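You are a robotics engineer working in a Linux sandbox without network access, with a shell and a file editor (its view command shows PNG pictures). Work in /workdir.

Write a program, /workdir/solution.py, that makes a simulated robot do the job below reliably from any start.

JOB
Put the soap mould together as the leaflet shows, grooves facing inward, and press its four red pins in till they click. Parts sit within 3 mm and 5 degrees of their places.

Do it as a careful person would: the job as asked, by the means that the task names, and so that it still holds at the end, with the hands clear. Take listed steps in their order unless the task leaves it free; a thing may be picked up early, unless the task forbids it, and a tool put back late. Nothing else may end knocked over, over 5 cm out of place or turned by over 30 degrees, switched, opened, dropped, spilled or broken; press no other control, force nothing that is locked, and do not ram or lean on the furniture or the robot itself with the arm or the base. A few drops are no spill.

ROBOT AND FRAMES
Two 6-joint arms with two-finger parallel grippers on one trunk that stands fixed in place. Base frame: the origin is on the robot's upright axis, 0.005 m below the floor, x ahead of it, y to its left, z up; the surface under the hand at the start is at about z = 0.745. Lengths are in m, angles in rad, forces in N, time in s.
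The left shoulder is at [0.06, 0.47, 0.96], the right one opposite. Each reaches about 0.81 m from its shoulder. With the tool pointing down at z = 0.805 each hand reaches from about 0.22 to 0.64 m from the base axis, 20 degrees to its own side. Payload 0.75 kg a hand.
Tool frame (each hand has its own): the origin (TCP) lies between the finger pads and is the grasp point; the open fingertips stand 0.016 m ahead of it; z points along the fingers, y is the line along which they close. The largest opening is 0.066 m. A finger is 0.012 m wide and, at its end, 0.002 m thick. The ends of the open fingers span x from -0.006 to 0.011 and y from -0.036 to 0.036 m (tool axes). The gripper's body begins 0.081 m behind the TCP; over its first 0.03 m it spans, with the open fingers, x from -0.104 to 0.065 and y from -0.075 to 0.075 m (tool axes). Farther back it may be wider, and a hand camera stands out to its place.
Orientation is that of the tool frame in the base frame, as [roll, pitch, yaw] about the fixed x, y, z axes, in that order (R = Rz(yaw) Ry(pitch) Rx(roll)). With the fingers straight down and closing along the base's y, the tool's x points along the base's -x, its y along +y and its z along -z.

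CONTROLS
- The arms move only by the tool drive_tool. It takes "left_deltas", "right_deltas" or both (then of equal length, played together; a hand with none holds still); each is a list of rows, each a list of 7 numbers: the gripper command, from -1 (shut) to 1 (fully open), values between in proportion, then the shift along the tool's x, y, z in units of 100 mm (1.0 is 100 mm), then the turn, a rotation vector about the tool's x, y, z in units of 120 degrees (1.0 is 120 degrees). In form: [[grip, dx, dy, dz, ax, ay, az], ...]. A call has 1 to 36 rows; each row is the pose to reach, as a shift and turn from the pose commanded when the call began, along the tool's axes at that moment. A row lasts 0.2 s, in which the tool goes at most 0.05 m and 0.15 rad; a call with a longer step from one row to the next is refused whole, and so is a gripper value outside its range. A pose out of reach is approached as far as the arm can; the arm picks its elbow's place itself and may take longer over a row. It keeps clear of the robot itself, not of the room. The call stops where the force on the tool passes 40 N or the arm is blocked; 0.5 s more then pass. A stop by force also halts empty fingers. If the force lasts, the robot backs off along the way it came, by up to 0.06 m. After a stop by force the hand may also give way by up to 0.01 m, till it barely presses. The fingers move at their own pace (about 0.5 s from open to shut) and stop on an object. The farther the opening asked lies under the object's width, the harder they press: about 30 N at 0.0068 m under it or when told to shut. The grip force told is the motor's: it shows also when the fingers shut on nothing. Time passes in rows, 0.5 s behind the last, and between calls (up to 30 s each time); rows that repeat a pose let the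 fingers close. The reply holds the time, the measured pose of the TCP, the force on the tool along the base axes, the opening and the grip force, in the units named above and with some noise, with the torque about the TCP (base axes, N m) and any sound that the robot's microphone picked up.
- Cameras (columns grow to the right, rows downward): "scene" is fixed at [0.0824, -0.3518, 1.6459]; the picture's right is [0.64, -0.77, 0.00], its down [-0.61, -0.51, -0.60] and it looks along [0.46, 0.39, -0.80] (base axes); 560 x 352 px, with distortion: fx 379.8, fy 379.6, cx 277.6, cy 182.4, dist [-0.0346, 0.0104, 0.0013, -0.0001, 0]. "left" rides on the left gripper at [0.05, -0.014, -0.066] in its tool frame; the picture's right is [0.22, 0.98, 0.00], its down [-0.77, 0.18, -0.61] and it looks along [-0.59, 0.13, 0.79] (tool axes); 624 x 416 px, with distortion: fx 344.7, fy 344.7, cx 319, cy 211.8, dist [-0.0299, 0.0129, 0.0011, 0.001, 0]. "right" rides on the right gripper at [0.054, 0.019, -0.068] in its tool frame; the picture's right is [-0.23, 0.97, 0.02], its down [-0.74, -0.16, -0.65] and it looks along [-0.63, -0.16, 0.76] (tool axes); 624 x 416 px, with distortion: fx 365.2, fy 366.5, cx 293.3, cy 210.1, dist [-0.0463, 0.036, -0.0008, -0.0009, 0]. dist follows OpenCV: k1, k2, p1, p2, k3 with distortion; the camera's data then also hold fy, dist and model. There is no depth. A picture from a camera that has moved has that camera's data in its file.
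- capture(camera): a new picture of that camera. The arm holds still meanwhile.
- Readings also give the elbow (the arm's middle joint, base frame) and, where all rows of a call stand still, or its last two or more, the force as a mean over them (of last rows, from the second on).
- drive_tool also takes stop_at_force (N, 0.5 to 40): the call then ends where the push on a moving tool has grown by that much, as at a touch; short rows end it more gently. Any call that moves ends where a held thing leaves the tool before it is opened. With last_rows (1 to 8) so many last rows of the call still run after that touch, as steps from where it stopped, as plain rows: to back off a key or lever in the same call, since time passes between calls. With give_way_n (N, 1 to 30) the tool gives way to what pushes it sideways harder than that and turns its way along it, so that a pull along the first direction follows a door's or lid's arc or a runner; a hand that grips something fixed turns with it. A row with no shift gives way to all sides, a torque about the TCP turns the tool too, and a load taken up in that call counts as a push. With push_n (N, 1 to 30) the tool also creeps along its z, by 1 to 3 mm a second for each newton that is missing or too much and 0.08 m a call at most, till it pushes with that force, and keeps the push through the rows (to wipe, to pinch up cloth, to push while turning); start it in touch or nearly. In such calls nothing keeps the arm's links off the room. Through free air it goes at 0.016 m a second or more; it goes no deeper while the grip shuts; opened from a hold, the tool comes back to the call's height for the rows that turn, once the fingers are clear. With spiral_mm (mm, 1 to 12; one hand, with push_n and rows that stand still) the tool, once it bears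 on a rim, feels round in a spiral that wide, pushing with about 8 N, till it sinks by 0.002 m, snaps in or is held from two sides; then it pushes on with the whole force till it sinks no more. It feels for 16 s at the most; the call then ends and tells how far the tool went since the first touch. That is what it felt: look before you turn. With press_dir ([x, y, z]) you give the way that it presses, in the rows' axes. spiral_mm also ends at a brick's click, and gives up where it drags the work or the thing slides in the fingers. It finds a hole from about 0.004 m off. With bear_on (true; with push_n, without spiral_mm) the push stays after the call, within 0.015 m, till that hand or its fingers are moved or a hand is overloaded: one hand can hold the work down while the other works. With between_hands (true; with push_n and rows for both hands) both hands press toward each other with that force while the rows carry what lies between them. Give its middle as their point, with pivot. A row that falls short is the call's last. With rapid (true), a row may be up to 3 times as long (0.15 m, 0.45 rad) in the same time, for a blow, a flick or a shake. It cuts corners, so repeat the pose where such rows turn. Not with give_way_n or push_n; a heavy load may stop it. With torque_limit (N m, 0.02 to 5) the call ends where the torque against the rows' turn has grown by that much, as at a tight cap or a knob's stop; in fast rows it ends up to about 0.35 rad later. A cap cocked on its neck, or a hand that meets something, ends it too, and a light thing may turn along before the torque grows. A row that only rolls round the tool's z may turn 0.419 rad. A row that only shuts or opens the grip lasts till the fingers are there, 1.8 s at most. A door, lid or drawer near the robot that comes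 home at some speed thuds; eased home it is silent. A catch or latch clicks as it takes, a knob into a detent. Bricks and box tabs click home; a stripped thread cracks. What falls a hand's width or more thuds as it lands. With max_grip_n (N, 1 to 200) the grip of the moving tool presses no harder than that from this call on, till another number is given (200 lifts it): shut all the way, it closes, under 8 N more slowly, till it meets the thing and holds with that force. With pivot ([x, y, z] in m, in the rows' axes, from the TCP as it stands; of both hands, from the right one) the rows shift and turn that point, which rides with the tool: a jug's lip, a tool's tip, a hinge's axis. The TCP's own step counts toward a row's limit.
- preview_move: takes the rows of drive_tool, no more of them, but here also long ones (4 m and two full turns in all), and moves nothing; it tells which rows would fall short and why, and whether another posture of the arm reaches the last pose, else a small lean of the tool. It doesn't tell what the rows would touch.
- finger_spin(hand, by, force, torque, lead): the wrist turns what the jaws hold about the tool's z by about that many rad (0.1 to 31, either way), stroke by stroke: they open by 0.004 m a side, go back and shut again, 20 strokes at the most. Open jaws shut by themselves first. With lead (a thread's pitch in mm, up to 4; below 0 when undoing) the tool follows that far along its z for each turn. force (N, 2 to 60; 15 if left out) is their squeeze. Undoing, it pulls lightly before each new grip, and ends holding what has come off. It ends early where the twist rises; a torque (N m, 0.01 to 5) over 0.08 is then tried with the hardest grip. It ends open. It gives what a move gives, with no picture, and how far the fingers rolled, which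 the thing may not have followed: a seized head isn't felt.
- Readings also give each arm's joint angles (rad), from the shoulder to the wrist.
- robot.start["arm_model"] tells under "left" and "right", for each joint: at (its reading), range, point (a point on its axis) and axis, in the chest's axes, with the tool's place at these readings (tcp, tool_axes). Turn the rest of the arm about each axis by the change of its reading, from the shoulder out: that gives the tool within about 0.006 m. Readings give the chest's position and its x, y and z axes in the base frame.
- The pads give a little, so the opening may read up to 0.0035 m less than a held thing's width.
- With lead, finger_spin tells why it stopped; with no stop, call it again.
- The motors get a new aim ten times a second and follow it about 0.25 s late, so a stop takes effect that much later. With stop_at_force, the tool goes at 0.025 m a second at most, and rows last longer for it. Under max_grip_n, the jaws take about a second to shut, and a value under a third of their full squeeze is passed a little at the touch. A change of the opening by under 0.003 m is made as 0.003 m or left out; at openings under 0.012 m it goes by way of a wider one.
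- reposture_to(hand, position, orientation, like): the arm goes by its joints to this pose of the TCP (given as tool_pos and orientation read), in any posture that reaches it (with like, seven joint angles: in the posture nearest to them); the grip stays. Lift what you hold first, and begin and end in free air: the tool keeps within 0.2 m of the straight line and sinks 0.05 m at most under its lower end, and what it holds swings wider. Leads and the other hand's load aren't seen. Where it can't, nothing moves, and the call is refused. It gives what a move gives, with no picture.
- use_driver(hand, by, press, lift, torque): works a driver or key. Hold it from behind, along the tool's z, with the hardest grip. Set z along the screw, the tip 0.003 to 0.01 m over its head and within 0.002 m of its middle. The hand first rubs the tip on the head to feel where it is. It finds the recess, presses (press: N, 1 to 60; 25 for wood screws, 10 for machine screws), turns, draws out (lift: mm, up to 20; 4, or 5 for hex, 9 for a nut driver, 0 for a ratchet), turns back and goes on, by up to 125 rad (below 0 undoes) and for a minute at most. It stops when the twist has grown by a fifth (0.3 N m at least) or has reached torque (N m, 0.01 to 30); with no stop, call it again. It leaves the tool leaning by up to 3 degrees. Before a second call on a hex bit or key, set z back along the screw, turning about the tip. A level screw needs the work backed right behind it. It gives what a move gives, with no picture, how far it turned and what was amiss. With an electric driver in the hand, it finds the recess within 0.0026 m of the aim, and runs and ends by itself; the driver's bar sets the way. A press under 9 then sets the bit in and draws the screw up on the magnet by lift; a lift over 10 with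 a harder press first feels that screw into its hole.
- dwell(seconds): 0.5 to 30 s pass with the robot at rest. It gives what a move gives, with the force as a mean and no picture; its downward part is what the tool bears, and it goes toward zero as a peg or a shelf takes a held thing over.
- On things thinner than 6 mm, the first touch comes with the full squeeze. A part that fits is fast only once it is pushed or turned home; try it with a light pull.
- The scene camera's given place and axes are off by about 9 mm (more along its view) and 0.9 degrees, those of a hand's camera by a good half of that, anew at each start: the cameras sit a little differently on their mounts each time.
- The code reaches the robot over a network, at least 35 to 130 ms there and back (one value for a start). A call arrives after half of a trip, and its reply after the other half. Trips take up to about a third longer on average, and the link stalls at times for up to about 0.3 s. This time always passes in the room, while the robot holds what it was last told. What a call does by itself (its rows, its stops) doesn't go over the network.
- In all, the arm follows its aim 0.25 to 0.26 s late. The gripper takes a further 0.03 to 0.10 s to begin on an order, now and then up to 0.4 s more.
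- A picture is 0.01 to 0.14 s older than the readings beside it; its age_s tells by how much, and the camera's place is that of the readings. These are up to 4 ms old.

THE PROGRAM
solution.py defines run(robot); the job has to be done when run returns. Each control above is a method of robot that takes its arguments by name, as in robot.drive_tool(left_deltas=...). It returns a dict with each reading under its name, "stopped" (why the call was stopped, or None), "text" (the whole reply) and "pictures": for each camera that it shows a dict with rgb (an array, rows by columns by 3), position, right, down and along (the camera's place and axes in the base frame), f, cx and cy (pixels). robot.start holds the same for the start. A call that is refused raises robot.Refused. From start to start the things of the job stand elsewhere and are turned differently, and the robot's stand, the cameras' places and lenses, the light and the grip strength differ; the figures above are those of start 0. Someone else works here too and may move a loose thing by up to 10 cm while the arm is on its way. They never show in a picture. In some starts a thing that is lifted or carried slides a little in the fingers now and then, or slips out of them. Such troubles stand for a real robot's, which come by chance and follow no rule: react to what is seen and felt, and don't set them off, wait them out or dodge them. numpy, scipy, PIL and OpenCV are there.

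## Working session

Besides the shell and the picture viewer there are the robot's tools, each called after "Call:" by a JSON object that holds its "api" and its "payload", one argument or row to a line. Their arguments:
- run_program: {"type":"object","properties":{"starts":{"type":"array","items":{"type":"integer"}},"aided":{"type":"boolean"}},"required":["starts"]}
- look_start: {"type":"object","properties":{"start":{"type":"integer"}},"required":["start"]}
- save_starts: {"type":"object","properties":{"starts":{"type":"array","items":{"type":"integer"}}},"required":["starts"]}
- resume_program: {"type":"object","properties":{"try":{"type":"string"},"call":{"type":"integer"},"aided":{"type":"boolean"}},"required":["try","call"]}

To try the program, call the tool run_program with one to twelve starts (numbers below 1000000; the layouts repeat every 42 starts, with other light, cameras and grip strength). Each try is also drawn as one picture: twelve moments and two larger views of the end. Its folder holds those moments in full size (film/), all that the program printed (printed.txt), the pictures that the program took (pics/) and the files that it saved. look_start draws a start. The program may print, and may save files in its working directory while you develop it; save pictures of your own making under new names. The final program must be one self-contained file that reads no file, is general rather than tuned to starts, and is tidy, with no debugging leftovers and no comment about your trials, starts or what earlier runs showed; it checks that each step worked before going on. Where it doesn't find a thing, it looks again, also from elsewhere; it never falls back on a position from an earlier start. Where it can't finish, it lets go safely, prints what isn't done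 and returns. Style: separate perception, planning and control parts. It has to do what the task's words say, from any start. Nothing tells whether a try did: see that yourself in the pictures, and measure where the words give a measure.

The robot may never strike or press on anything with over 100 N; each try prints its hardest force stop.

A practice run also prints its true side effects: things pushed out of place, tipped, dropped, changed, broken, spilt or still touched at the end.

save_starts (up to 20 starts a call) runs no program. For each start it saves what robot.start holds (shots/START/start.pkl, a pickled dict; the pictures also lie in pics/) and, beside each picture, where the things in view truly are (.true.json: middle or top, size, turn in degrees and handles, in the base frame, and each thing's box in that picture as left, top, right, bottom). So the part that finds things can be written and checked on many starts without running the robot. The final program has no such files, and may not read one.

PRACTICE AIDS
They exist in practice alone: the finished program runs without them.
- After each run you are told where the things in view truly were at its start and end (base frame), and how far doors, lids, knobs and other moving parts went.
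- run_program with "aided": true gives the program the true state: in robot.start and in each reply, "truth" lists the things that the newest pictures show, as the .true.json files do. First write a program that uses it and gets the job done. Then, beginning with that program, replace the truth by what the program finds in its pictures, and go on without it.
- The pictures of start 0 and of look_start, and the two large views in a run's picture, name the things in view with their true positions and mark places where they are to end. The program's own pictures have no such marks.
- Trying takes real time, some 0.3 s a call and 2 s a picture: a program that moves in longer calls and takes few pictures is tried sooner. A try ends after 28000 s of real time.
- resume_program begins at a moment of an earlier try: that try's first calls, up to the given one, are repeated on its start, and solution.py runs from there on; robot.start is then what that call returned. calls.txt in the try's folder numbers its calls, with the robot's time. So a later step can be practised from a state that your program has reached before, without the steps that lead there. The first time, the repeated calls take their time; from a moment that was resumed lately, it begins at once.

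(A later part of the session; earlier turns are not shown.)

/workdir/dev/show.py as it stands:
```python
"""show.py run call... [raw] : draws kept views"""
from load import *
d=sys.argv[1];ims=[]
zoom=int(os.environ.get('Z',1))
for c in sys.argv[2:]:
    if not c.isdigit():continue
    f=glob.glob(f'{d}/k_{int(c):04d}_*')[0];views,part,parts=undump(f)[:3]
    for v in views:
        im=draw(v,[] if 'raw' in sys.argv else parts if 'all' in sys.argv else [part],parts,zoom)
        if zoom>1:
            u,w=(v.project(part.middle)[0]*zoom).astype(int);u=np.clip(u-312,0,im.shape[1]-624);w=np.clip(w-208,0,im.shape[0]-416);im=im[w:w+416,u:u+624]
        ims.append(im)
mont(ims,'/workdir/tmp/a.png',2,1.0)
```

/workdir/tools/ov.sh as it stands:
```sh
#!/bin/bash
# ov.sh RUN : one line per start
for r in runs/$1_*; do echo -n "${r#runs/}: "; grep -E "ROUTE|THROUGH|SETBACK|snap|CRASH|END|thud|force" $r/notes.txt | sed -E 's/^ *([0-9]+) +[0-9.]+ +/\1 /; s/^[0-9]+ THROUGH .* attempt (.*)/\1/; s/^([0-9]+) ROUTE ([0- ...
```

Call:
{"api": "run_program", "payload": {
  "starts": [2,3,18,10,5,7],
  "aided": true
}}

```text
start 2: the program ran to its end; ended at 432 s after 290 calls; force stops 0; side effects: none; picture: runs/030_start2/film.png
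truly, at the start (base frame, m): long mould wall middle [0.409, 0.272, 0.768], turned 8.0 degrees; short mould wall middle [0.324, 0.483, 0.768], turned -148.0 degrees; long mould wall middle [0.416, 0.333, 0.768], turned -1.0 degrees; short mould wall middle [0.246, 0.247, 0.768], turned -80.0 degrees; long divider middle [0.591, -0.102, 0.775], turned 1.0 degrees; long divider middle [0.591, -0.131, 0.775], turned -179.0 degrees; short divider middle [0.592, -0.161, 0.775], turned -179.0 degrees; short divider middle [0.593, -0.19, 0.775], turned -179.0 degrees; short divider middle [0.593, -0.22, 0.775], turned -180.0 degrees; short divider middle [0.594, -0.249, 0.775], turned -179.0 degrees; locking pin middle [0.376, -0.151, 0.754], turned -87.0 degrees; locking pin middle [0.245, 0.094, 0.754], turned -140.0 degrees; locking pin middle [0.412, -0.169, 0.754], turned 76.0 degrees; locking pin middle [0.383, 0.238, 0.754], turned 74.0 degrees; pin block middle [0.299, 0.044, 0.764], turned -76.0 degrees; mould base middle [0.459, 0.083, 0.758], turned -76.0 degrees
truly, at the end (base frame, m): long mould wall middle [0.541, 0.104, 0.786], turned 104.0 degrees; short mould wall middle [0.432, 0.197, 0.786], turned -166.0 degrees; long mould wall middle [0.378, 0.062, 0.786], turned -76.0 degrees; short mould wall middle [0.488, -0.03, 0.786], turned 14.0 degrees; long divider middle [0.591, -0.102, 0.775], turned 1.0 degrees; long divider middle [0.591, -0.131, 0.775], turned -179.0 degrees; short divider middle [0.592, -0.161, 0.775], turned -179.0 degrees; short divider middle [0.593, -0.19, 0.775], turned -179.0 degrees; short divider middle [0.593, -0.22, 0.775], turned -180.0 degrees; short divider middle [0.594, -0.249, 0.775], turned -179.0 degrees;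 locking pin middle [0.376, -0.151, 0.754], turned -87.0 degrees; locking pin middle [0.245, 0.094, 0.754], turned -140.0 degrees; locking pin middle [0.412, -0.169, 0.754], turned 76.0 degrees; locking pin middle [0.383, 0.238, 0.754], turned 74.0 degrees; pin block middle [0.299, 0.044, 0.764], turned -76.0 degrees; mould base middle [0.459, 0.083, 0.758], turned -76.0 degrees

start 3: the program ran to its end; ended at 1128 s after 740 calls; force stops 0; side effects: none; picture: runs/030_start3/film.png
truly, at the start (base frame, m): long mould wall middle [0.557, 0.395, 0.766], turned 19.0 degrees; short mould wall middle [0.418, 0.311, 0.766], turned 14.0 degrees; long mould wall middle [0.521, 0.269, 0.766], turned 9.0 degrees; short mould wall middle [0.487, 0.466, 0.766], turned 6.0 degrees; long divider middle [0.563, -0.203, 0.772], turned -166.0 degrees; long divider middle [0.57, -0.231, 0.772], turned -166.0 degrees; short divider middle [0.577, -0.259, 0.772], turned -166.0 degrees; short divider middle [0.584, -0.288, 0.772], turned -166.0 degrees; short divider middle [0.591, -0.316, 0.772], turned -166.0 degrees; short divider middle [0.598, -0.344, 0.772], turned -166.0 degrees; locking pin middle [0.356, 0.192, 0.752], turned 93.0 degrees; locking pin middle [0.387, 0.224, 0.752], turned 53.0 degrees; locking pin middle [0.407, -0.258, 0.752], turned -147.0 degrees; locking pin middle [0.405, -0.089, 0.752], turned 94.0 degrees; pin block middle [0.363, -0.016, 0.761], turned -80.0 degrees; divider holder middle [0.581, -0.273, 0.754], turned -76.0 degrees
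truly, at the end (base frame, m): long mould wall middle [0.459, -0.017, 0.783], turned -71.0 degrees; short mould wall middle [0.573, -0.099, 0.798], turned 19.0 degrees; long mould wall middle [0.618, 0.039, 0.783], turned 109.0 degrees; short mould wall middle [0.502, 0.12, 0.783], turned -160.0 degrees; long divider middle [0.563, -0.203, 0.772], turned -166.0 degrees; long divider middle [0.57, -0.231, 0.772], turned -166.0 degrees; short divider middle [0.577, -0.259, 0.772], turned -166.0 degrees; short divider middle [0.584, -0.288, 0.772], turned -166.0 degrees; short divider middle [0.591, -0.316, 0.772], turned -166.0 degrees; short divider middle [0.598, -0.344, 0.772], turned -166.0 degrees; locking pin middle [0.387, 0.224, 0.752], turned 53.0 degrees; locking pin middle [0.407, -0.258, 0.752], turned -147.0 degrees; locking pin middle [0.405, -0.089, 0.752], turned 94.0 degrees; divider holder middle [0.581, -0.273, 0.754], turned -76.0 degrees
Setback: the short wall does not drop home.
Setback: the short wall does not drop home.
Setback: the short wall does not drop home.
Setback: the short wall does not drop home.
Not done: 1 of the short walls are not in place.
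Not done: 4 of the pins are not in place.
Not done: 2 of the long dividers are not in place.
Not done: 4 of the short dividers are not in place.

start 18: the program ran to its end; ended at 634 s after 397 calls; force stops 0; side effects: none; picture: runs/030_start18/film.png
truly, at the start (base frame, m): long mould wall middle [0.476, 0.254, 0.76], turned 7.0 degrees; short mould wall middle [0.386, 0.383, 0.76], turned -167.0 degrees; long mould wall middle [0.506, 0.44, 0.76], turned -29.0 degrees; short mould wall middle [0.496, 0.298, 0.76], turned -178.0 degrees; long divider middle [0.602, -0.193, 0.766], turned 141.0 degrees; long divider middle [0.584, -0.216, 0.766], turned 141.0 degrees; short divider middle [0.565, -0.239, 0.766], turned 141.0 degrees; short divider middle [0.547, -0.262, 0.766], turned 141.0 degrees; short divider middle [0.529, -0.285, 0.766], turned 141.0 degrees; short divider middle [0.51, -0.308, 0.766], turned 141.0 degrees; locking pin middle [0.355, -0.096, 0.746], turned -54.0 degrees; locking pin middle [0.407, -0.202, 0.746], turned -142.0 degrees; locking pin middle [0.348, -0.143, 0.746], turned -102.0 degrees; locking pin middle [0.316, -0.008, 0.746], turned 142.0 degrees; pin block middle [0.354, 0.039, 0.756], turned -83.0 degrees; mould base middle [0.524, 0.062, 0.75], turned -81.0 degrees
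truly, at the end (base frame, m): long mould wall middle [0.441, 0.048, 0.778], turned -81.0 degrees; short mould wall middle [0.506, 0.177, 0.778], turned -171.0 degrees; long mould wall middle [0.607, 0.074, 0.778], turned 99.0 degrees; short mould wall middle [0.542, -0.054, 0.778], turned 9.0 degrees; long divider middle [0.602, -0.193, 0.766], turned 141.0 degrees; long divider middle [0.584, -0.216, 0.766], turned 141.0 degrees; short divider middle [0.565, -0.239, 0.766], turned 141.0 degrees; short divider middle [0.547, -0.262, 0.766], turned 141.0 degrees; short divider middle [0.529, -0.285, 0.766], turned 141.0 degrees; short divider middle [0.51, -0.308, 0.766], turned 141.0 degrees; locking pin middle [0.355, -0.096, 0.746], turned -54.0 degrees; locking pin middle [0.407, -0.202, 0.746], turned -142.0 degrees; locking pin middle [0.348, -0.143, 0.746], turned -102.0 degrees; locking pin middle [0.316, -0.008, 0.746], turned 142.0 degrees; mould base middle [0.524, 0.062, 0.75], turned -81.0 degrees; divider holder middle [0.556, -0.25, 0.748], turned -129.0 degrees
Setback: the long wall slipped out of the left hand.

start 10: the program ran to its end; ended at 390 s after 282 calls; force stops 0; side effects: none; picture: runs/030_start10/film.png
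truly, at the start (base frame, m): long mould wall middle [0.418, 0.32, 0.771], turned 5.0 degrees; short mould wall middle [0.35, 0.467, 0.771], turned -177.0 degrees; long mould wall middle [0.364, 0.582, 0.771], turned 0.0 degrees; short mould wall middle [0.456, 0.412, 0.771], turned 36.0 degrees; long divider middle [0.474, -0.067, 0.778], turned -165.0 degrees; long divider middle [0.482, -0.096, 0.778], turned -165.0 degrees; short divider middle [0.489, -0.124, 0.778], turned -165.0 degrees; short divider middle [0.496, -0.152, 0.778], turned -165.0 degrees; short divider middle [0.504, -0.18, 0.778], turned -165.0 degrees; short divider middle [0.511, -0.208, 0.778], turned 15.0 degrees; locking pin middle [0.238, 0.296, 0.757], turned 56.0 degrees; locking pin middle [0.284, 0.202, 0.757], turned 142.0 degrees; locking pin middle [0.284, 0.26, 0.757], turned 68.0 degrees; locking pin middle [0.269, 0.362, 0.757], turned 167.0 degrees; divider holder middle [0.493, -0.138, 0.76], turned -75.0 degrees; pin block middle [0.287, 0.1, 0.766], turned -80.0 degrees
truly, at the end (base frame, m): long mould wall middle [0.368, 0.113, 0.789], turned -80.0 degrees; short mould wall middle [0.429, 0.243, 0.789], turned -169.0 degrees; long mould wall middle [0.531, 0.144, 0.789], turned 100.0 degrees; short mould wall middle [0.47, 0.015, 0.789], turned 11.0 degrees; long divider middle [0.474, -0.067, 0.778], turned -165.0 degrees; long divider middle [0.482, -0.096, 0.778], turned -165.0 degrees; short divider middle [0.489, -0.124, 0.778], turned -165.0 degrees; short divider middle [0.496, -0.152, 0.778], turned -165.0 degrees; short divider middle [0.504, -0.18, 0.778], turned -165.0 degrees; short divider middle [0.511, -0.208, 0.778], turned 15.0 degrees; locking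 pin middle [0.238, 0.296, 0.757], turned 56.0 degrees; locking pin middle [0.284, 0.202, 0.757], turned 142.0 degrees; locking pin middle [0.284, 0.26, 0.757], turned 68.0 degrees; locking pin middle [0.269, 0.362, 0.757], turned 167.0 degrees; divider holder middle [0.493, -0.138, 0.76], turned -75.0 degrees; pin block middle [0.287, 0.1, 0.766], turned -80.0 degrees

start 5: the program ran to its end; ended at 542 s after 414 calls; force stops 0; side effects: none; picture: runs/030_start5/film.png
truly, at the start (base frame, m): long mould wall middle [0.555, 0.402, 0.763], turned 161.0 degrees; short mould wall middle [0.631, 0.137, 0.763], turned 156.0 degrees; long mould wall middle [0.581, 0.212, 0.763], turned -3.0 degrees; short mould wall middle [0.64, 0.28, 0.763], turned 152.0 degrees; long divider middle [0.523, -0.255, 0.77], turned -45.0 degrees; long divider middle [0.502, -0.276, 0.77], turned 135.0 degrees; short divider middle [0.482, -0.297, 0.77], turned 135.0 degrees; short divider middle [0.461, -0.317, 0.77], turned 135.0 degrees; short divider middle [0.44, -0.338, 0.77], turned 135.0 degrees; short divider middle [0.419, -0.359, 0.77], turned -44.0 degrees; locking pin middle [0.301, -0.061, 0.749], turned 127.0 degrees; locking pin middle [0.399, 0.199, 0.749], turned -110.0 degrees; locking pin middle [0.303, -0.163, 0.75], turned 118.0 degrees; locking pin middle [0.309, -0.275, 0.75], turned -138.0 degrees; pin block middle [0.336, -0.039, 0.759], turned -100.0 degrees; divider holder middle [0.471, -0.307, 0.752], turned -135.0 degrees
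truly, at the end (base frame, m): long mould wall middle [0.588, -0.041, 0.781], turned 76.0 degrees; short mould wall middle [0.478, -0.135, 0.781], turned -14.0 degrees; long mould wall middle [0.424, -0.002, 0.781], turned -104.0 degrees; short mould wall middle [0.534, 0.092, 0.781], turned 166.0 degrees; long divider middle [0.523, -0.255, 0.77], turned -45.0 degrees; long divider middle [0.502, -0.276, 0.77], turned 135.0 degrees; short divider middle [0.482, -0.297, 0.77], turned 135.0 degrees; short divider middle [0.461, -0.317, 0.77], turned 135.0 degrees; short divider middle [0.44, -0.338, 0.77], turned 135.0 degrees; short divider middle [0.419, -0.359, 0.77], turned -44.0 degrees; locking pin middle [0.301, -0.061, 0.749], turned 127.0 degrees; locking pin middle [0.399, 0.199, 0.749], turned -110.0 degrees; locking pin middle [0.303, -0.163, 0.75], turned 118.0 degrees; mould base middle [0.505, -0.021, 0.753], turned -104.0 degrees; pin block middle [0.336, -0.039, 0.759], turned -100.0 degrees; divider holder middle [0.471, -0.307, 0.752], turned -135.0 degrees

start 7: the program ran to its end; ended at 618 s after 314 calls; force stops 0; side effects: sm pin1 on the floor; picture: runs/030_start7/film.png
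truly, at the start (base frame, m): long mould wall middle [0.485, 0.362, 0.77], turned -4.0 degrees; short mould wall middle [0.481, 0.254, 0.77], turned 14.0 degrees; long mould wall middle [0.485, 0.308, 0.77], turned 3.0 degrees; short mould wall middle [0.561, 0.524, 0.77], turned 76.0 degrees; long divider middle [0.536, -0.181, 0.776], turned 143.0 degrees; long divider middle [0.518, -0.205, 0.776], turned 143.0 degrees; short divider middle [0.5, -0.228, 0.776], turned 143.0 degrees; short divider middle [0.482, -0.252, 0.776], turned 143.0 degrees; short divider middle [0.465, -0.275, 0.776], turned 143.0 degrees; short divider middle [0.447, -0.299, 0.776], turned 143.0 degrees; locking pin middle [0.311, 0.294, 0.756], turned -72.0 degrees; locking pin middle [0.313, 0.195, 0.756], turned -162.0 degrees; locking pin middle [0.326, -0.039, 0.756], turned -70.0 degrees; locking pin middle [0.369, -0.183, 0.756], turned -138.0 degrees; pin block middle [0.313, 0.059, 0.765], turned -91.0 degrees; divider holder middle [0.491, -0.24, 0.758], turned -127.0 degrees
truly, at the end (base frame, m): long mould wall middle [0.563, 0.055, 0.788], turned 89.0 degrees; short mould wall middle [0.481, 0.254, 0.77], turned 14.0 degrees; long mould wall middle [0.355, 0.059, 0.771], turned -90.0 degrees; short mould wall middle [0.561, 0.524, 0.77], turned 76.0 degrees; long divider middle [0.536, -0.181, 0.776], turned 143.0 degrees; long divider middle [0.518, -0.205, 0.776], turned 143.0 degrees; short divider middle [0.5, -0.228, 0.776], turned 143.0 degrees; short divider middle [0.482, -0.252, 0.776], turned 143.0 degrees; short divider middle [0.465, -0.275, 0.776], turned 143.0 degrees; short divider middle [0.447, -0.299, 0.776], turned 143.0 degrees; locking pin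 middle [0.311, 0.294, 0.756], turned -72.0 degrees; locking pin middle [0.369, -0.183, 0.756], turned -138.0 degrees; divider holder middle [0.491, -0.24, 0.758], turned -127.0 degrees; pin block middle [0.312, 0.059, 0.765], turned -91.0 degrees
Setback: the long wall slipped out of the left hand.
Setback: there is no way to put in a long wall.
Setback: there is no way to put in a long wall.
Setback: there is no way to put in a long wall.
Not done: 1 of the long walls are not in place.
Not done: 2 of the short walls are not in place.
Not done: 4 of the pins are not in place.
Not done: 2 of the long dividers are not in place.
Not done: 4 of the short dividers are not in place.
```

```bash
cd /workdir; tools/ov.sh 030; for s in 2 18 10 5; do echo == $s; grep "STUCK\|COAX\|pushed\|PLACED short" runs/030_start$s/notes.txt | cut -c1-150; done
```

```text
030_start10: |80 lw0L #0: 0 |124 lw0L #1: 0 |162 sw0L #1: 0 |228 sw1L #0: 0 282 END 80 445 
030_start18: |80 lw4L [91 long wall slipped out of the left hand] |145 lw5L #0: 0 |183 lw0L #1: 0 |230 sw0L #1: 0 |286 sw6L > #0: 0 397 END 130 670 
030_start2: |79 lw0L #0: 0 |119 lw0L #1: 0 |160 sw0L #1: 0 |213 sw5L > #0: 0 290 END 82 480 
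030_start3: |103 lw8L _ |123 lw2L #0: 0 |161 lw0L #1: 0 |209 sw0L #1: 0 |266 sw5L > #0: 0 [401 short wall does not drop home] [495 short wall does not drop home] [617 short wall does not drop home] [738 short wall does not drop home] 740 END 208 1020 
030_start5: |79 lw7L > #0: 0 |133 lw0L #1: 1 |200 sw0L #1: 0 |264 sw6L > #0: 3 414 END 81 575 
030_start7: |79 lw3L #0: 0 |123 lw0L #1: [138 long wall slipped out of the left hand] (139 thud) [196 no way to put in a long wall] [254 no way to put in a long wall] [312 no way to put in a long wall] 314 END 216 646 
== 2
 201  299.4 PLACED short wall 1 False [5.9 -1.0 21.5 5.9 -0.9 21.2 6.0 -0.9 21.4]
 201  299.4  STUCK overhang [6.4 -7.1] across [0.8 0.4] sunk [-0.1 -0.6] splay [-0.7 1.4]
 201  299.4  COAX [6.8 -6.4 -1.3 0.3 -6.8 1.7 -0.9 -0.1] short wall [-1.0 0.0 0.0] 7.037
 205  304.8 PLACED short wall 1 False [6.4 -0.9 21.7 6.4 -0.7 21.6 6.4 -0.9 21.6]
 208  311.7  pushed -0.948 [-0.9 -0.3 -0.5] [-2.9 3.9 2.0]
 209  312.5  pushed 1.120 [1.0 0.5 -0.7] [-3.7 5.1 1.6]
 209  312.5  pushed 1.120 [-3.7 5.1 1.6]
 213  315.6 PLACED short wall 1 True [-0.3 -0.4 0.4 -0.3 -0.7 0.1 -0.2 -0.8 0.2]
 276  407.9 PLACED short wall 0 False [-5.3 -1.7 21.4 -5.4 0.4 21.6 -5.4 -0.5 21.5]
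 276  407.9  STUCK overhang [4.4 -5.8] across [1.5 0.1] sunk [-0.3 -0.5] splay [0.9 0.6]
 276  407.9  COAX [5.1 -4.4 -2.0 1.0 -5.1 1.0 -0.6 -0.4] short wall [1.0 0.0 0.0] 6.517
 280  419.1 PLACED short wall 0 False [-5.2 -1.9 21.6 -5.2 0.3 22.2 -5.3 -0.4 21.9]
 284  427.0  pushed -5.027 [-4.7 -1.9 -1.7] [-6.7 -8.8 2.1]
 285  427.8  pushed -4.832 [-5.0 0.1 -3.6] [-11.9 -10.2 4.1]
 286  428.8  pushed -4.570 [-8.7 -8.4 -0.2]
 290  431.9 PLACED short wall 0 True [0.3 -0.7 0.2 0.3 0.6 0.8 0.2 -0.5 0.5]
== 18
 273  450.8 PLACED short wall 1 False [4.5 -2.6 21.7 4.5 -1.6 21.5 4.5 -0.8 21.6]
 273  450.8  STUCK overhang [-5.8 3.9] across [1.0 2.2] sunk [-1.1 -0.6] splay [1.5 0.4]
 273  450.8  COAX [-4.9 1.9 -1.5 0.5 4.9 -3.9 -2.7 1.7] short wall [-1.0 0.0 0.0] 5.585
 277  461.9 PLACED short wall 1 False [4.0 -2.2 21.6 4.0 -0.3 21.7 4.0 -0.8 21.7]
 280  468.7  pushed -1.752 [-1.5 -1.4 -0.4] [-5.6 4.5 2.2]
 281  469.5  pushed -1.698 [-1.5 -1.7 -0.5] [-5.2 4.6 1.6]
 282  470.4  pushed -1.642 [-6.0 4.0 2.6]
 286  473.4 PLACED short wall 1 True [-0.6 -2.3 0.2 -0.6 -1.1 -0.0 -0.6 -1.2 0.1]
 352  561.0 PLACED short wall 0 False [-5.9 -1.2 21.7 -5.9 2.9 21.6 -5.9 1.1 21.6]
 352  561.0  STUCK overhang [-7.4 4.6] across [-0.1 0.5] sunk [-0.8 -0.4] splay [1.8 1.1]
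 352  561.0  COAX [-6.0 2.1 -0.4 -0.6 6.0 -4.6 -1.0 0.0] short wall [1.0 0.0 0.0] 6.992
 356  573.7 PLACED short wall 0 False [-5.4 -1.2 22.0 -5.4 2.5 21.8 -5.3 0.8 21.9]
 362  583.8  pushed -2.172 [-2.2 -0.3 -1.7] [-7.6 -8.1 2.1]
 363  584.6  pushed -1.839 [-2.0 0.5 -2.2] [-8.2 -8.3 2.6]
 364  585.5  pushed -1.779 [-7.7 -7.3 0.4]
 368  588.5 PLACED short wall 0 False [0.8 -1.1 8.2 0.4 2.0 21.5 -2.1 0.4 14.8]
 368  588.5  STUCK overhang [-1.5 0.4] across [0.5 -0.1] sunk [0.5 11.3] splay [1.9 -0.4]
 368  588.5  COAX [-1.4 1.8 -0.8 0.3 1.3] long wall [0.0 1.0 0.0] 2.263
 372  595.5 PLACED short wall 0 False [1.2 -1.4 8.3 0.8 1.9 21.3 -1.6 0.4 14.7]
 376  602.7  pushed -1.302 [1.8 -2.7 1.4] [13.6 5.8 -5.7]
 377  603.9  pushed -1.137 [1.6 -2.8 -0.7] [9.7 3.1 -2.9]
 378  604.7  pushed -1.674 [6.7 0.8 -2.1]
 382  607.8 PLACED short wall 0 False [1.1 -2.3 0.4 1.0 1.8 5.7 -0.0 0.6 3.1]
 382  607.8  STUCK overhang [-0.6 0.4] across [0.3 0.5] sunk [15.1 19.7] splay [1.3 -0.9]
 382  607.8  COAX [2.9] short wall [0.0 -1.0 0.0] 2.290
 387  621.4 PLACED short wall 0 False [0.8 -1.6 0.9 0.7 2.1 5.5 -0.2 0.9 3.2]
 392  630.1  pushed -1.730 [5.1 2.7 5.2] [-12.1 10.6 3.2]
 393  631.1  pushed -0.710 [2.2 1.1 0.3] [6.4 -3.6 -0.1]
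 393  631.1  pushed -0.710 [6.4 -3.6 -0.1]
 397  634.0 PLACED short wall 0 True [0.5 -1.4 0.7 0.5 -1.7 0.3 0.5 -1.5 0.5]
== 10
 214  302.1 PLACED short wall 1 False [4.8 -2.2 21.5 4.8 -2.2 20.9 4.9 -2.2 21.2]
 214  302.1  STUCK overhang [4.7 -5.2] across [1.8 1.3] sunk [-0.1 -0.7] splay [0.1 0.4]
 214  302.1  COAX [4.9 -4.7 -2.3 1.3 -4.9 0.8 -1.8 0.8] short wall [-1.0 0.0 0.0] 6.039
 219  315.9 PLACED short wall 1 False [5.1 -2.3 21.5 5.1 -1.8 21.5 5.1 -2.0 21.5]
 222  322.4  pushed -1.326 [-1.3 -0.2 -0.5] [-3.7 4.0 2.2]
 223  323.2  pushed -1.116 [-1.0 -0.8 -0.9] [-5.0 4.6 2.2]
 224  324.0  pushed -1.119 [-5.3 3.1 1.3]
 228  326.9 PLACED short wall 1 True [-0.6 -2.4 0.3 -0.6 -1.5 0.3 -0.6 -2.1 0.3]
 269  372.7 PLACED short wall 0 False [-4.8 -1.7 21.8 -4.8 0.1 22.0 -4.8 -0.8 21.9]
 269  372.7  STUCK overhang [5.0 -5.7] across [2.0 1.4] sunk [-0.8 -1.4] splay [-0.2 0.9]
 269  372.7  COAX [5.3 -5.0 -2.5 1.5 -5.3 1.3 -1.9 0.9] short wall [1.0 0.0 0.0] 5.990
 273  378.9 PLACED short wall 0 False [-4.8 -1.7 21.5 -4.8 0.5 21.3 -4.8 -0.5 21.4]
 276  385.8  pushed -1.406 [-1.4 0.0 0.1] [-3.6 8.3 1.5]
 277  386.6  pushed -1.521 [-1.4 -0.6 -0.4] [-4.8 9.8 2.0]
 278  387.4  pushed -1.493 [-5.7 10.0 1.7]
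 282  390.3 PLACED short wall 0 True [0.4 -1.8 0.3 0.4 -0.1 0.1 0.4 -0.9 0.2]
== 5
 250  354.4 PLACED short wall 1 False [3.9 -1.8 21.4 3.9 -2.0 21.7 3.8 -1.6 21.5]
 250  354.4  STUCK overhang [3.6 -3.2] across [3.5 2.7] sunk [-0.0 -0.1] splay [0.2 -0.6]
 250  354.4  COAX [3.4 -3.6 -4.0 3.0 -3.4 -0.3 -3.2 2.2] short wall [-1.0 0.0 0.0] 5.068
 255  367.2 PLACED short wall 1 False [3.5 -1.7 21.6 3.5 -2.0 21.8 3.5 -1.9 21.7]
 258  374.2  pushed -1.943 [-1.6 1.6 -0.9] [-4.8 5.5 2.1]
 259  375.0  pushed -1.361 [-1.2 0.8 -1.9] [-6.5 6.7 2.3]
 260  375.9  pushed -1.620 [-5.4 5.9 0.7]
 264  378.9 PLACED short wall 1 True [-0.2 -1.2 0.6 -0.2 -1.4 0.5 -0.2 -2.2 0.5]
 400  519.3 PLACED short wall 0 False [-6.2 -0.8 21.7 -6.2 1.4 21.4 -6.2 -0.3 21.5]
 400  519.3  STUCK overhang [4.7 -7.6] across [1.7 -0.6] sunk [-0.8 -0.7] splay [1.4 1.6]
 400  519.3  COAX [6.2 -4.7 -2.2 1.2 -6.2 1.9 0.1 -1.1] short wall [1.0 0.0 0.0] 7.393
 405  530.4 PLACED short wall 0 False [-6.0 -2.4 21.5 -6.0 0.5 21.6 -6.0 -0.9 21.6]
 408  537.4  pushed -3.836 [-3.8 0.8 -0.9] [-5.1 -6.9 2.8]
 409  538.2  pushed -1.624 [-1.4 1.0 -0.6] [-5.2 -7.1 3.2]
 410  539.1  pushed -1.638 [-5.4 -7.7 2.8]
 414  542.1 PLACED short wall 0 True [0.4 -1.8 0.3 0.4 -0.0 0.1 0.4 -0.9 0.2]
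```

```bash
cd /workdir && grep "STUCK\|COAX\|pushed\|PLACED short" runs/030_start3/notes.txt | cut -c1-150 | head -70; echo; grep -v "shift\|settle\|guide" runs/030_start7/notes.txt | sed -n 1,200p | grep -n "ROUTE\|SETBACK\|TEXT\|STOCK\|costs" | cut -c1-160
```

```text
 254  383.6 PLACED short wall 1 False [5.1 -1.7 21.4 5.0 -2.4 21.7 5.0 -1.8 21.6]
 254  383.6  STUCK overhang [4.8 -5.4] across [2.6 -0.2] sunk [-0.9 -1.0] splay [0.2 0.4]
 254  383.6  COAX [5.1 -4.8 -3.1 2.1 -5.1 0.8 -0.3 -0.7] short wall [-1.0 0.0 0.0] 6.251
 258  393.2 PLACED short wall 1 False [5.7 -2.1 21.3 5.7 -3.0 21.4 5.7 -2.4 21.4]
 261  399.8  pushed -2.731 [-2.3 -1.7 0.1] [-3.1 4.5 1.9]
 262  400.5  pushed 0.403 [0.3 0.4 -0.2] [-4.8 5.4 2.9]
 262  400.5  pushed 0.403 [-4.8 5.4 2.9]
 266  403.4 PLACED short wall 1 True [0.2 -1.9 0.1 0.2 -2.8 0.2 0.2 -2.7 0.2]
 331  475.7 PLACED short wall 0 False [-5.3 -1.0 20.9 -5.4 4.0 21.1 -5.4 1.4 21.0]
 331  475.7  STUCK overhang [4.3 -7.5] across [2.0 -0.4] sunk [0.0 -0.6] splay [1.0 2.3]
 331  475.7  COAX [5.9 -4.3 -2.5 1.5 -5.9 2.6 -0.1 -0.9] short wall [1.0 0.0 0.0] 6.574
 336  487.1 PLACED short wall 0 False [-5.2 -1.3 21.4 -5.2 3.7 21.3 -5.2 1.2 21.4]
 340  494.7  pushed -2.425 [-2.9 0.9 -0.7] [-8.0 -6.9 2.4]
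 341  495.4  pushed -2.229 [-2.7 1.0 -0.9] [-9.0 -6.3 2.4]
 342  496.2  pushed -1.965 [-6.3 -2.9 4.5]
 346  499.1 PLACED short wall 0 False [0.6 -1.1 7.9 0.1 3.0 22.2 -2.6 0.9 15.0]
 346  499.1  STUCK overhang [0.2 -2.4] across [2.2 0.6] sunk [11.5 -0.4] splay [0.1 2.6]
 346  499.1  COAX [1.6 -2.3 2.6 -1.0 0.4] long wall [0.0 1.0 0.0] 2.948
 346  499.1  COAX [1.6 -2.3 2.6 -1.0 0.4] short wall [1.0 0.0 0.0] 1.549
 350  507.3 PLACED short wall 0 False [0.6 -0.8 7.9 0.1 3.0 22.1 -2.6 1.1 14.9]
 355  515.4  pushed -2.113 [-3.3 3.0 0.3] [-7.2 -6.8 3.8]
 356  516.1  pushed -1.944 [-3.3 3.6 -0.7] [-9.0 -7.6 4.1]
 357  516.9  pushed -1.854 [-11.2 -8.5 3.5]
 361  519.8 PLACED short wall 0 False [0.6 -0.6 7.9 0.1 3.0 22.1 -2.5 1.2 14.9]
 361  519.8  STUCK overhang [0.2 -2.5] across [0.2 0.5] sunk [11.5 -0.3] splay [0.0 2.7]
 361  519.8  COAX [2.3 -2.1 2.6 -0.2 0.3] long wall [0.0 1.0 0.0] 3.025
 361  519.8  COAX [2.3 -2.1 2.6 -0.2 0.3] short wall [1.0 0.0 0.0] 1.505
 365  523.3 PLACED short wall 0 False [0.6 -0.7 7.9 0.1 2.9 22.1 -2.5 1.1 14.9]
 369  530.5  pushed -1.916 [-3.1 3.0 -0.6] [-6.2 -5.1 3.6]
 370  531.2  pushed -2.049 [-3.2 3.0 -0.8] [-7.8 -6.7 1.3]
 371  532.0  pushed -1.956 [-8.3 -5.4 4.3]
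 375  534.7 PLACED short wall 0 False [0.6 -0.8 7.9 0.1 2.8 22.1 -2.5 1.1 14.9]
 375  534.7  STUCK overhang [0.2 -2.5] across [0.0 0.7] sunk [11.6 -0.3] splay [0.0 2.7]
 375  534.7  COAX [2.2 -1.6 3.0 -1.1 1.3] long wall [0.0 1.0 0.0] 3.082
 375  534.7  COAX [2.2 -1.6 3.0 -1.1 1.3] short wall [1.0 0.0 0.0] 1.479
 379  538.2 PLACED short wall 0 False [0.6 -0.8 7.9 0.1 2.9 22.2 -2.5 1.1 14.9]
 382  544.6  pushed -2.659 [-2.7 -0.2 -2.8] [-5.4 -6.2 3.7]
 383  545.4  pushed -2.375 [-2.5 0.0 -3.1] [-7.2 -6.7 2.3]
 384  546.4  pushed -2.544 [-9.1 -8.0 -0.2]
 388  549.1 PLACED short wall 0 False [0.6 -0.7 7.9 0.1 3.0 22.2 -2.5 1.2 14.9]
 388  549.1  STUCK overhang [0.2 -2.6] across [-0.2 0.5] sunk [11.5 -0.4] splay [-0.0 2.8]
 388  549.1  COAX [2.1 -2.1 3.2 0.6 0.8] long wall [0.0 1.0 0.0] 3.162
 388  549.1  COAX [2.1 -2.1 3.2 0.6 0.8] short wall [1.0 0.0 0.0] 1.449
 392  552.6 PLACED short wall 0 False [0.7 -0.7 8.0 0.2 2.9 22.2 -2.5 1.1 15.0]
 395  558.9  pushed -2.976 [-2.8 -1.1 -0.9] [-6.5 -6.0 3.2]
 396  559.7  pushed -2.664 [-2.8 -0.2 -2.4] [-8.4 -6.8 2.5]
 397  560.6  pushed -2.659 [-7.3 -6.5 -0.5]
 401  563.5 PLACED short wall 0 False [0.7 -0.7 8.0 0.2 2.9 22.2 -2.4 1.2 15.0]
 427  596.8 PLACED short wall 0 False [0.7 -1.4 7.9 0.2 2.3 22.6 -2.6 1.3 15.1]
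 427  596.8 PLACED short wall 1 True [-0.1 -4.3 0.5 -0.1 0.8 0.6 -0.1 -1.9 0.6]
 427  596.8  STUCK overhang [0.5 -2.4] across [0.7 1.5] sunk [11.4 -0.5] splay [-0.4 2.6]
 427  596.8  COAX [1.8 -1.2 2.9 -0.2 1.7] long wall [0.0 1.0 0.0] 2.985
 427  596.8  COAX [1.8 -1.2 2.9 -0.2 1.7] short wall [1.0 0.0 0.0] 1.416
 431  615.4 PLACED short wall 0 False [1.0 -0.0 7.6 0.4 3.8 21.9 -2.2 1.4 14.7]
 437  624.3  pushed -2.085 [-2.5 0.9 -1.8] [-6.4 -5.1 2.3]
 438  625.1  pushed -0.623 [-0.7 0.2 -1.6] [-6.9 -4.1 2.0]
 438  625.1  pushed -0.623 [-6.9 -4.1 2.0]
 442  628.0 PLACED short wall 0 False [1.0 -0.1 7.5 0.5 3.8 21.9 -2.2 1.4 14.6]
 442  628.0  STUCK overhang [0.7 -2.1] across [-0.5 0.4] sunk [11.7 0.1] splay [-0.8 2.6]
 442  628.0  COAX [2.1 -1.1 2.5 0.0 0.6] long wall [0.0 1.0 0.0] 2.993
 442  628.0  COAX [2.1 -1.1 2.5 0.0 0.6] short wall [1.0 0.0 0.0] 1.104
 446  632.9 PLACED short wall 0 False [0.9 -0.6 7.6 0.4 3.2 22.0 -2.3 1.3 14.7]
 450  640.1  pushed -0.725 [-1.7 2.7 -0.8] [-6.1 -5.1 2.9]
 450  640.1  pushed -0.725 [-1.7 2.7 -0.8] [-6.1 -5.1 2.9]
 450  640.1  pushed -0.725 [-6.1 -5.1 2.9]
 454  642.8 PLACED short wall 0 False [1.0 -0.8 7.6 0.5 3.0 21.9 -2.2 1.2 14.6]
 454  642.8  STUCK overhang [0.7 -2.1] across [-0.3 0.9] sunk [11.6 -0.0] splay [-0.9 2.6]
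 454  642.8  COAX [3.2 -0.2 4.0 0.6 1.1] long wall [0.0 1.0 0.0] 2.977
 454  642.8  COAX [3.2 -0.2 4.0 0.6 1.1] short wall [1.0 0.0 0.0] 1.087
 458  655.6 PLACED short wall 0 False [0.6 -1.2 7.6 0.1 2.9 21.7 -2.5 0.9 14.6]

15:  79  120.5 STOCK 18 []
24:  79  120.5  costs [3.5 0.0 3.3 0.0]
25:  79  120.5 ROUTE 3.3 long wall pick L x28 z22 t27u at [480.7 360.6]
34:  88  164.9  costs [2.4 6.2 3.5 0.0]
35:  88  164.9 ROUTE 2.4 long wall fit L 0
62: 123  195.1  costs [0.0]
63: 123  195.1 ROUTE 0.0 long wall pick L x0 z22 t-0d at [480.4 306.3]
74: 131  209.5  costs [0.0]
75: 131  209.5 ROUTE 0.0 long wall fit L 1
82: 138  226.3 TEXT stopped in row 1 (left hand): the held thing left the tool; the commanded pose is now the measured one ['stopped in row 1 (left hand): the h
83: 138  226.3 SETBACK the long wall slipped out of the left hand
85: 139  227.8 TEXT None ['heard: thud']
97: 168  259.7 STOCK 17 ['long wall']
107: 196  327.7 STOCK 16 ['long wall', 'pin']
109: 196  327.7  costs []
110: 196  327.7 SETBACK there is no way to put in a long wall
123: 226  402.5 STOCK 16 ['long wall', 'pin']
133: 254  464.3 STOCK 16 ['long wall', 'pin']
135: 254  464.3  costs []
136: 254  464.3 SETBACK there is no way to put in a long wall
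149: 284  530.9 STOCK 16 ['long wall', 'pin']
159: 312  585.8 STOCK 16 ['long wall', 'pin']
161: 312  585.8  costs []
162: 312  585.8 SETBACK there is no way to put in a long wall
```

```bash
cd /workdir && export OPENBLAS_NUM_THREADS=1; awk '$1>=128 && $1<=146' runs/030_start7/notes.txt | cut -c1-200; python dev/show.py runs/030_start7 136 all; ls runs/030_start7/pics | sed -n 50,75p | tr '\n' ' '
```

```text
 128  204.0   settle [-0.9 -0.4 1.3 0.6 -4.1 1.8] 0.011
 129  206.0   settle [0.9 0.3 -0.2 1.2 -4.8 -0.6] -0.003
 130  207.6  grip 15.000 15.697 25.600
 131  209.5 CHECKPOINT step1
 131  209.5  costs [0.0]
 131  209.5 ROUTE 0.0 long wall fit L 1
 133  218.0  watcher 0.901 0.750 [160.3 143.3 103.6]
 136  223.4  load 0.558 0.558 [-0.3 -0.6 0.6 -18.6 -2.9 3.4] 15.000
 136  223.4   slide [26.0 19.6 21.0 55.5 22.6 25.4 43.1] 0.690
 136  223.4   mould 0.738 [-0.0 -0.2 0.6] [-0.3 0.1 -0.3 -0.6]
 136  223.4  AT 4.001 [-3.3 5.0 73.4 -3.3 7.8 73.2] push -0.243 
 136  223.4 CHECKPOINT over
 138  226.3 TEXT stopped in row 1 (left hand): the held thing left the tool; the commanded pose is now the measured one ['stopped in row 1 (left hand): the held thing left the tool; the commanded pose
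 138  226.3 SETBACK the long wall slipped out of the left hand
 138  226.3 CHECKPOINT setback
 139  227.8 TEXT None ['heard: thud']
 142  230.1 base 0.997 [472.0 56.0 764.7]
 142  230.1 mould 0.700 [474.3 55.2 748.0] -91.167
052_right.png 054_right.json 054_right.png 057_right.json 057_right.png 059_right.json 059_right.png 062_right.json 062_right.png 065_scene.json 065_scene.png 067_left.json 067_left.png 069_left.json 069_left.png 072_left.json 072_left.png 074_left.json 074_left.png 076_left.json 076_left.png 078_left.json 078_left.png 082_right.json 082_right.png 084_right.json 
```

View /workdir/runs/030_start7/film.png

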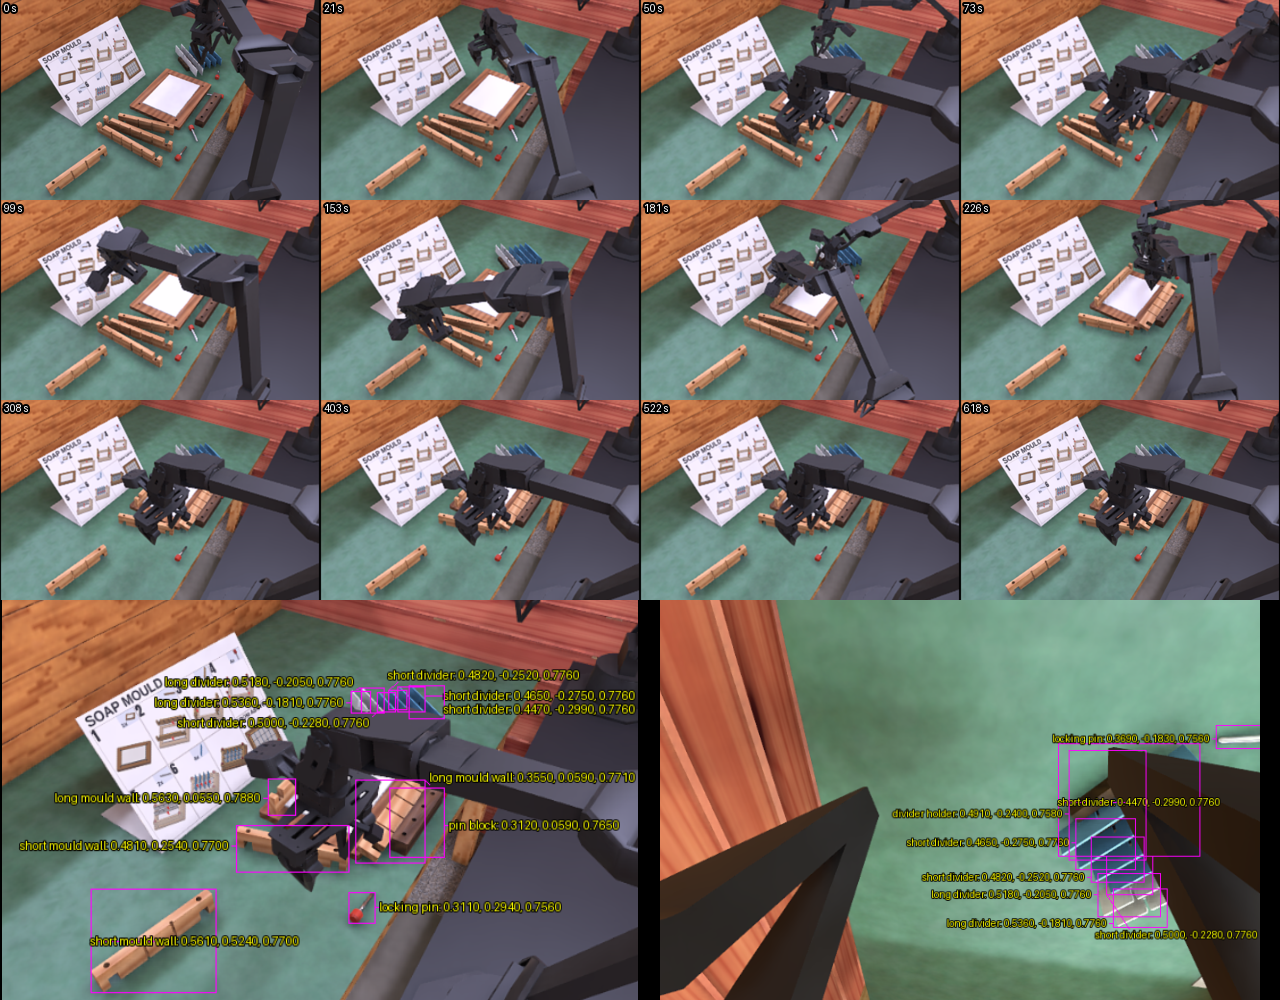

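```bash
cd /workdir && ls -d runs/02[0-9]_* runs/030_* | wc -l; for f in runs/0[123]*_*/notes.txt; do grep -H "slipped" $f | head -3 | while read l; do n=$(echo "$l" | sed 's/.*notes.txt: *//' | awk '{print $1}'); prev=$(awk -v n=$n '$1<=n' $f | grep ROUTE | tail -1 | cut -c1-60); next=$(awk -v n=$n '$1>n' $f | grep "ROUTE\|SETBACK" | head -1 | cut -c1-70); echo "${f:5:12} $n | $prev | $next"; done; done
```

```text
60
014_start10/ 119 |  110  163.8 ROUTE 0.0 long wall>1 L x0 z21 t-0d |  149  211.8 ROUTE 0.1 long wall>1 L x14 z21 t-0d
024_start13/ 1174 | 1163 1093.7 ROUTE 6.1 pin pick L h23 a100d at [311.3 -34.7] | 1204 1158.0 ROUTE 6.8 pin pick L h23 a100d at [313.2 -23.1]
024_start13/ 1384 | 1376 1367.8 ROUTE 1.0 long divider pick R x28 z17 t15u at [4 | 1414 1420.8 ROUTE 1.4 long divider pick R x56 z17 t15u at [459.7 -263.
024_start9/n 90 |   79  129.4 ROUTE 7.4 long wall pick L x0 z20 t15u at [489.1 |  120  214.9 ROUTE 7.7 long wall pick L x14 z20 t-0d at [488.2 235.0]
026_start14/ 181 |  171  247.6 ROUTE 0.0 short wall pick L x0 z21 t-0d at [476. |  235  358.0 ROUTE 3.3 long wall pick L x56 z21 t35u at [602.2 114.5]
026_start9/n 314 |  306  422.0 ROUTE 0.4 short wall pick L x14 z20 t15u at [420 |  344  481.2 ROUTE 0.5 short wall pick L x14 z20 t15u at [421.9 310.5]
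029_start10/ 93 |   88  166.5 ROUTE 0.0 long wall fit L 0 |  149  274.0 ROUTE 0.5 long wall pick L x-14 z21 t15u at [418.4 319.0]
029_start10/ 237 |  227  386.4 ROUTE 0.1 short wall pick L x-14 z21 t-0u at [35 |  267  452.4 ROUTE 0.1 short wall pick L x-14 z21 t-0u at [455.7 411.3]
029_start18/ 91 |   80  134.1 ROUTE 4.9 long wall pick L x28 z22 t27u at [504. |  145  277.9 ROUTE 5.3 long wall pick L x42 z22 t27d at [507.9 439.1]
030_start18/ 91 |   80  135.5 ROUTE 4.9 long wall pick L x28 z22 t27u at [504. |  145  271.3 ROUTE 5.1 long wall pick L x42 z22 t27u at [506.0 439.9]
030_start7/n 138 |  131  209.5 ROUTE 0.0 long wall fit L 1 |  196  327.7 SETBACK there is no way to put in a long wall
```

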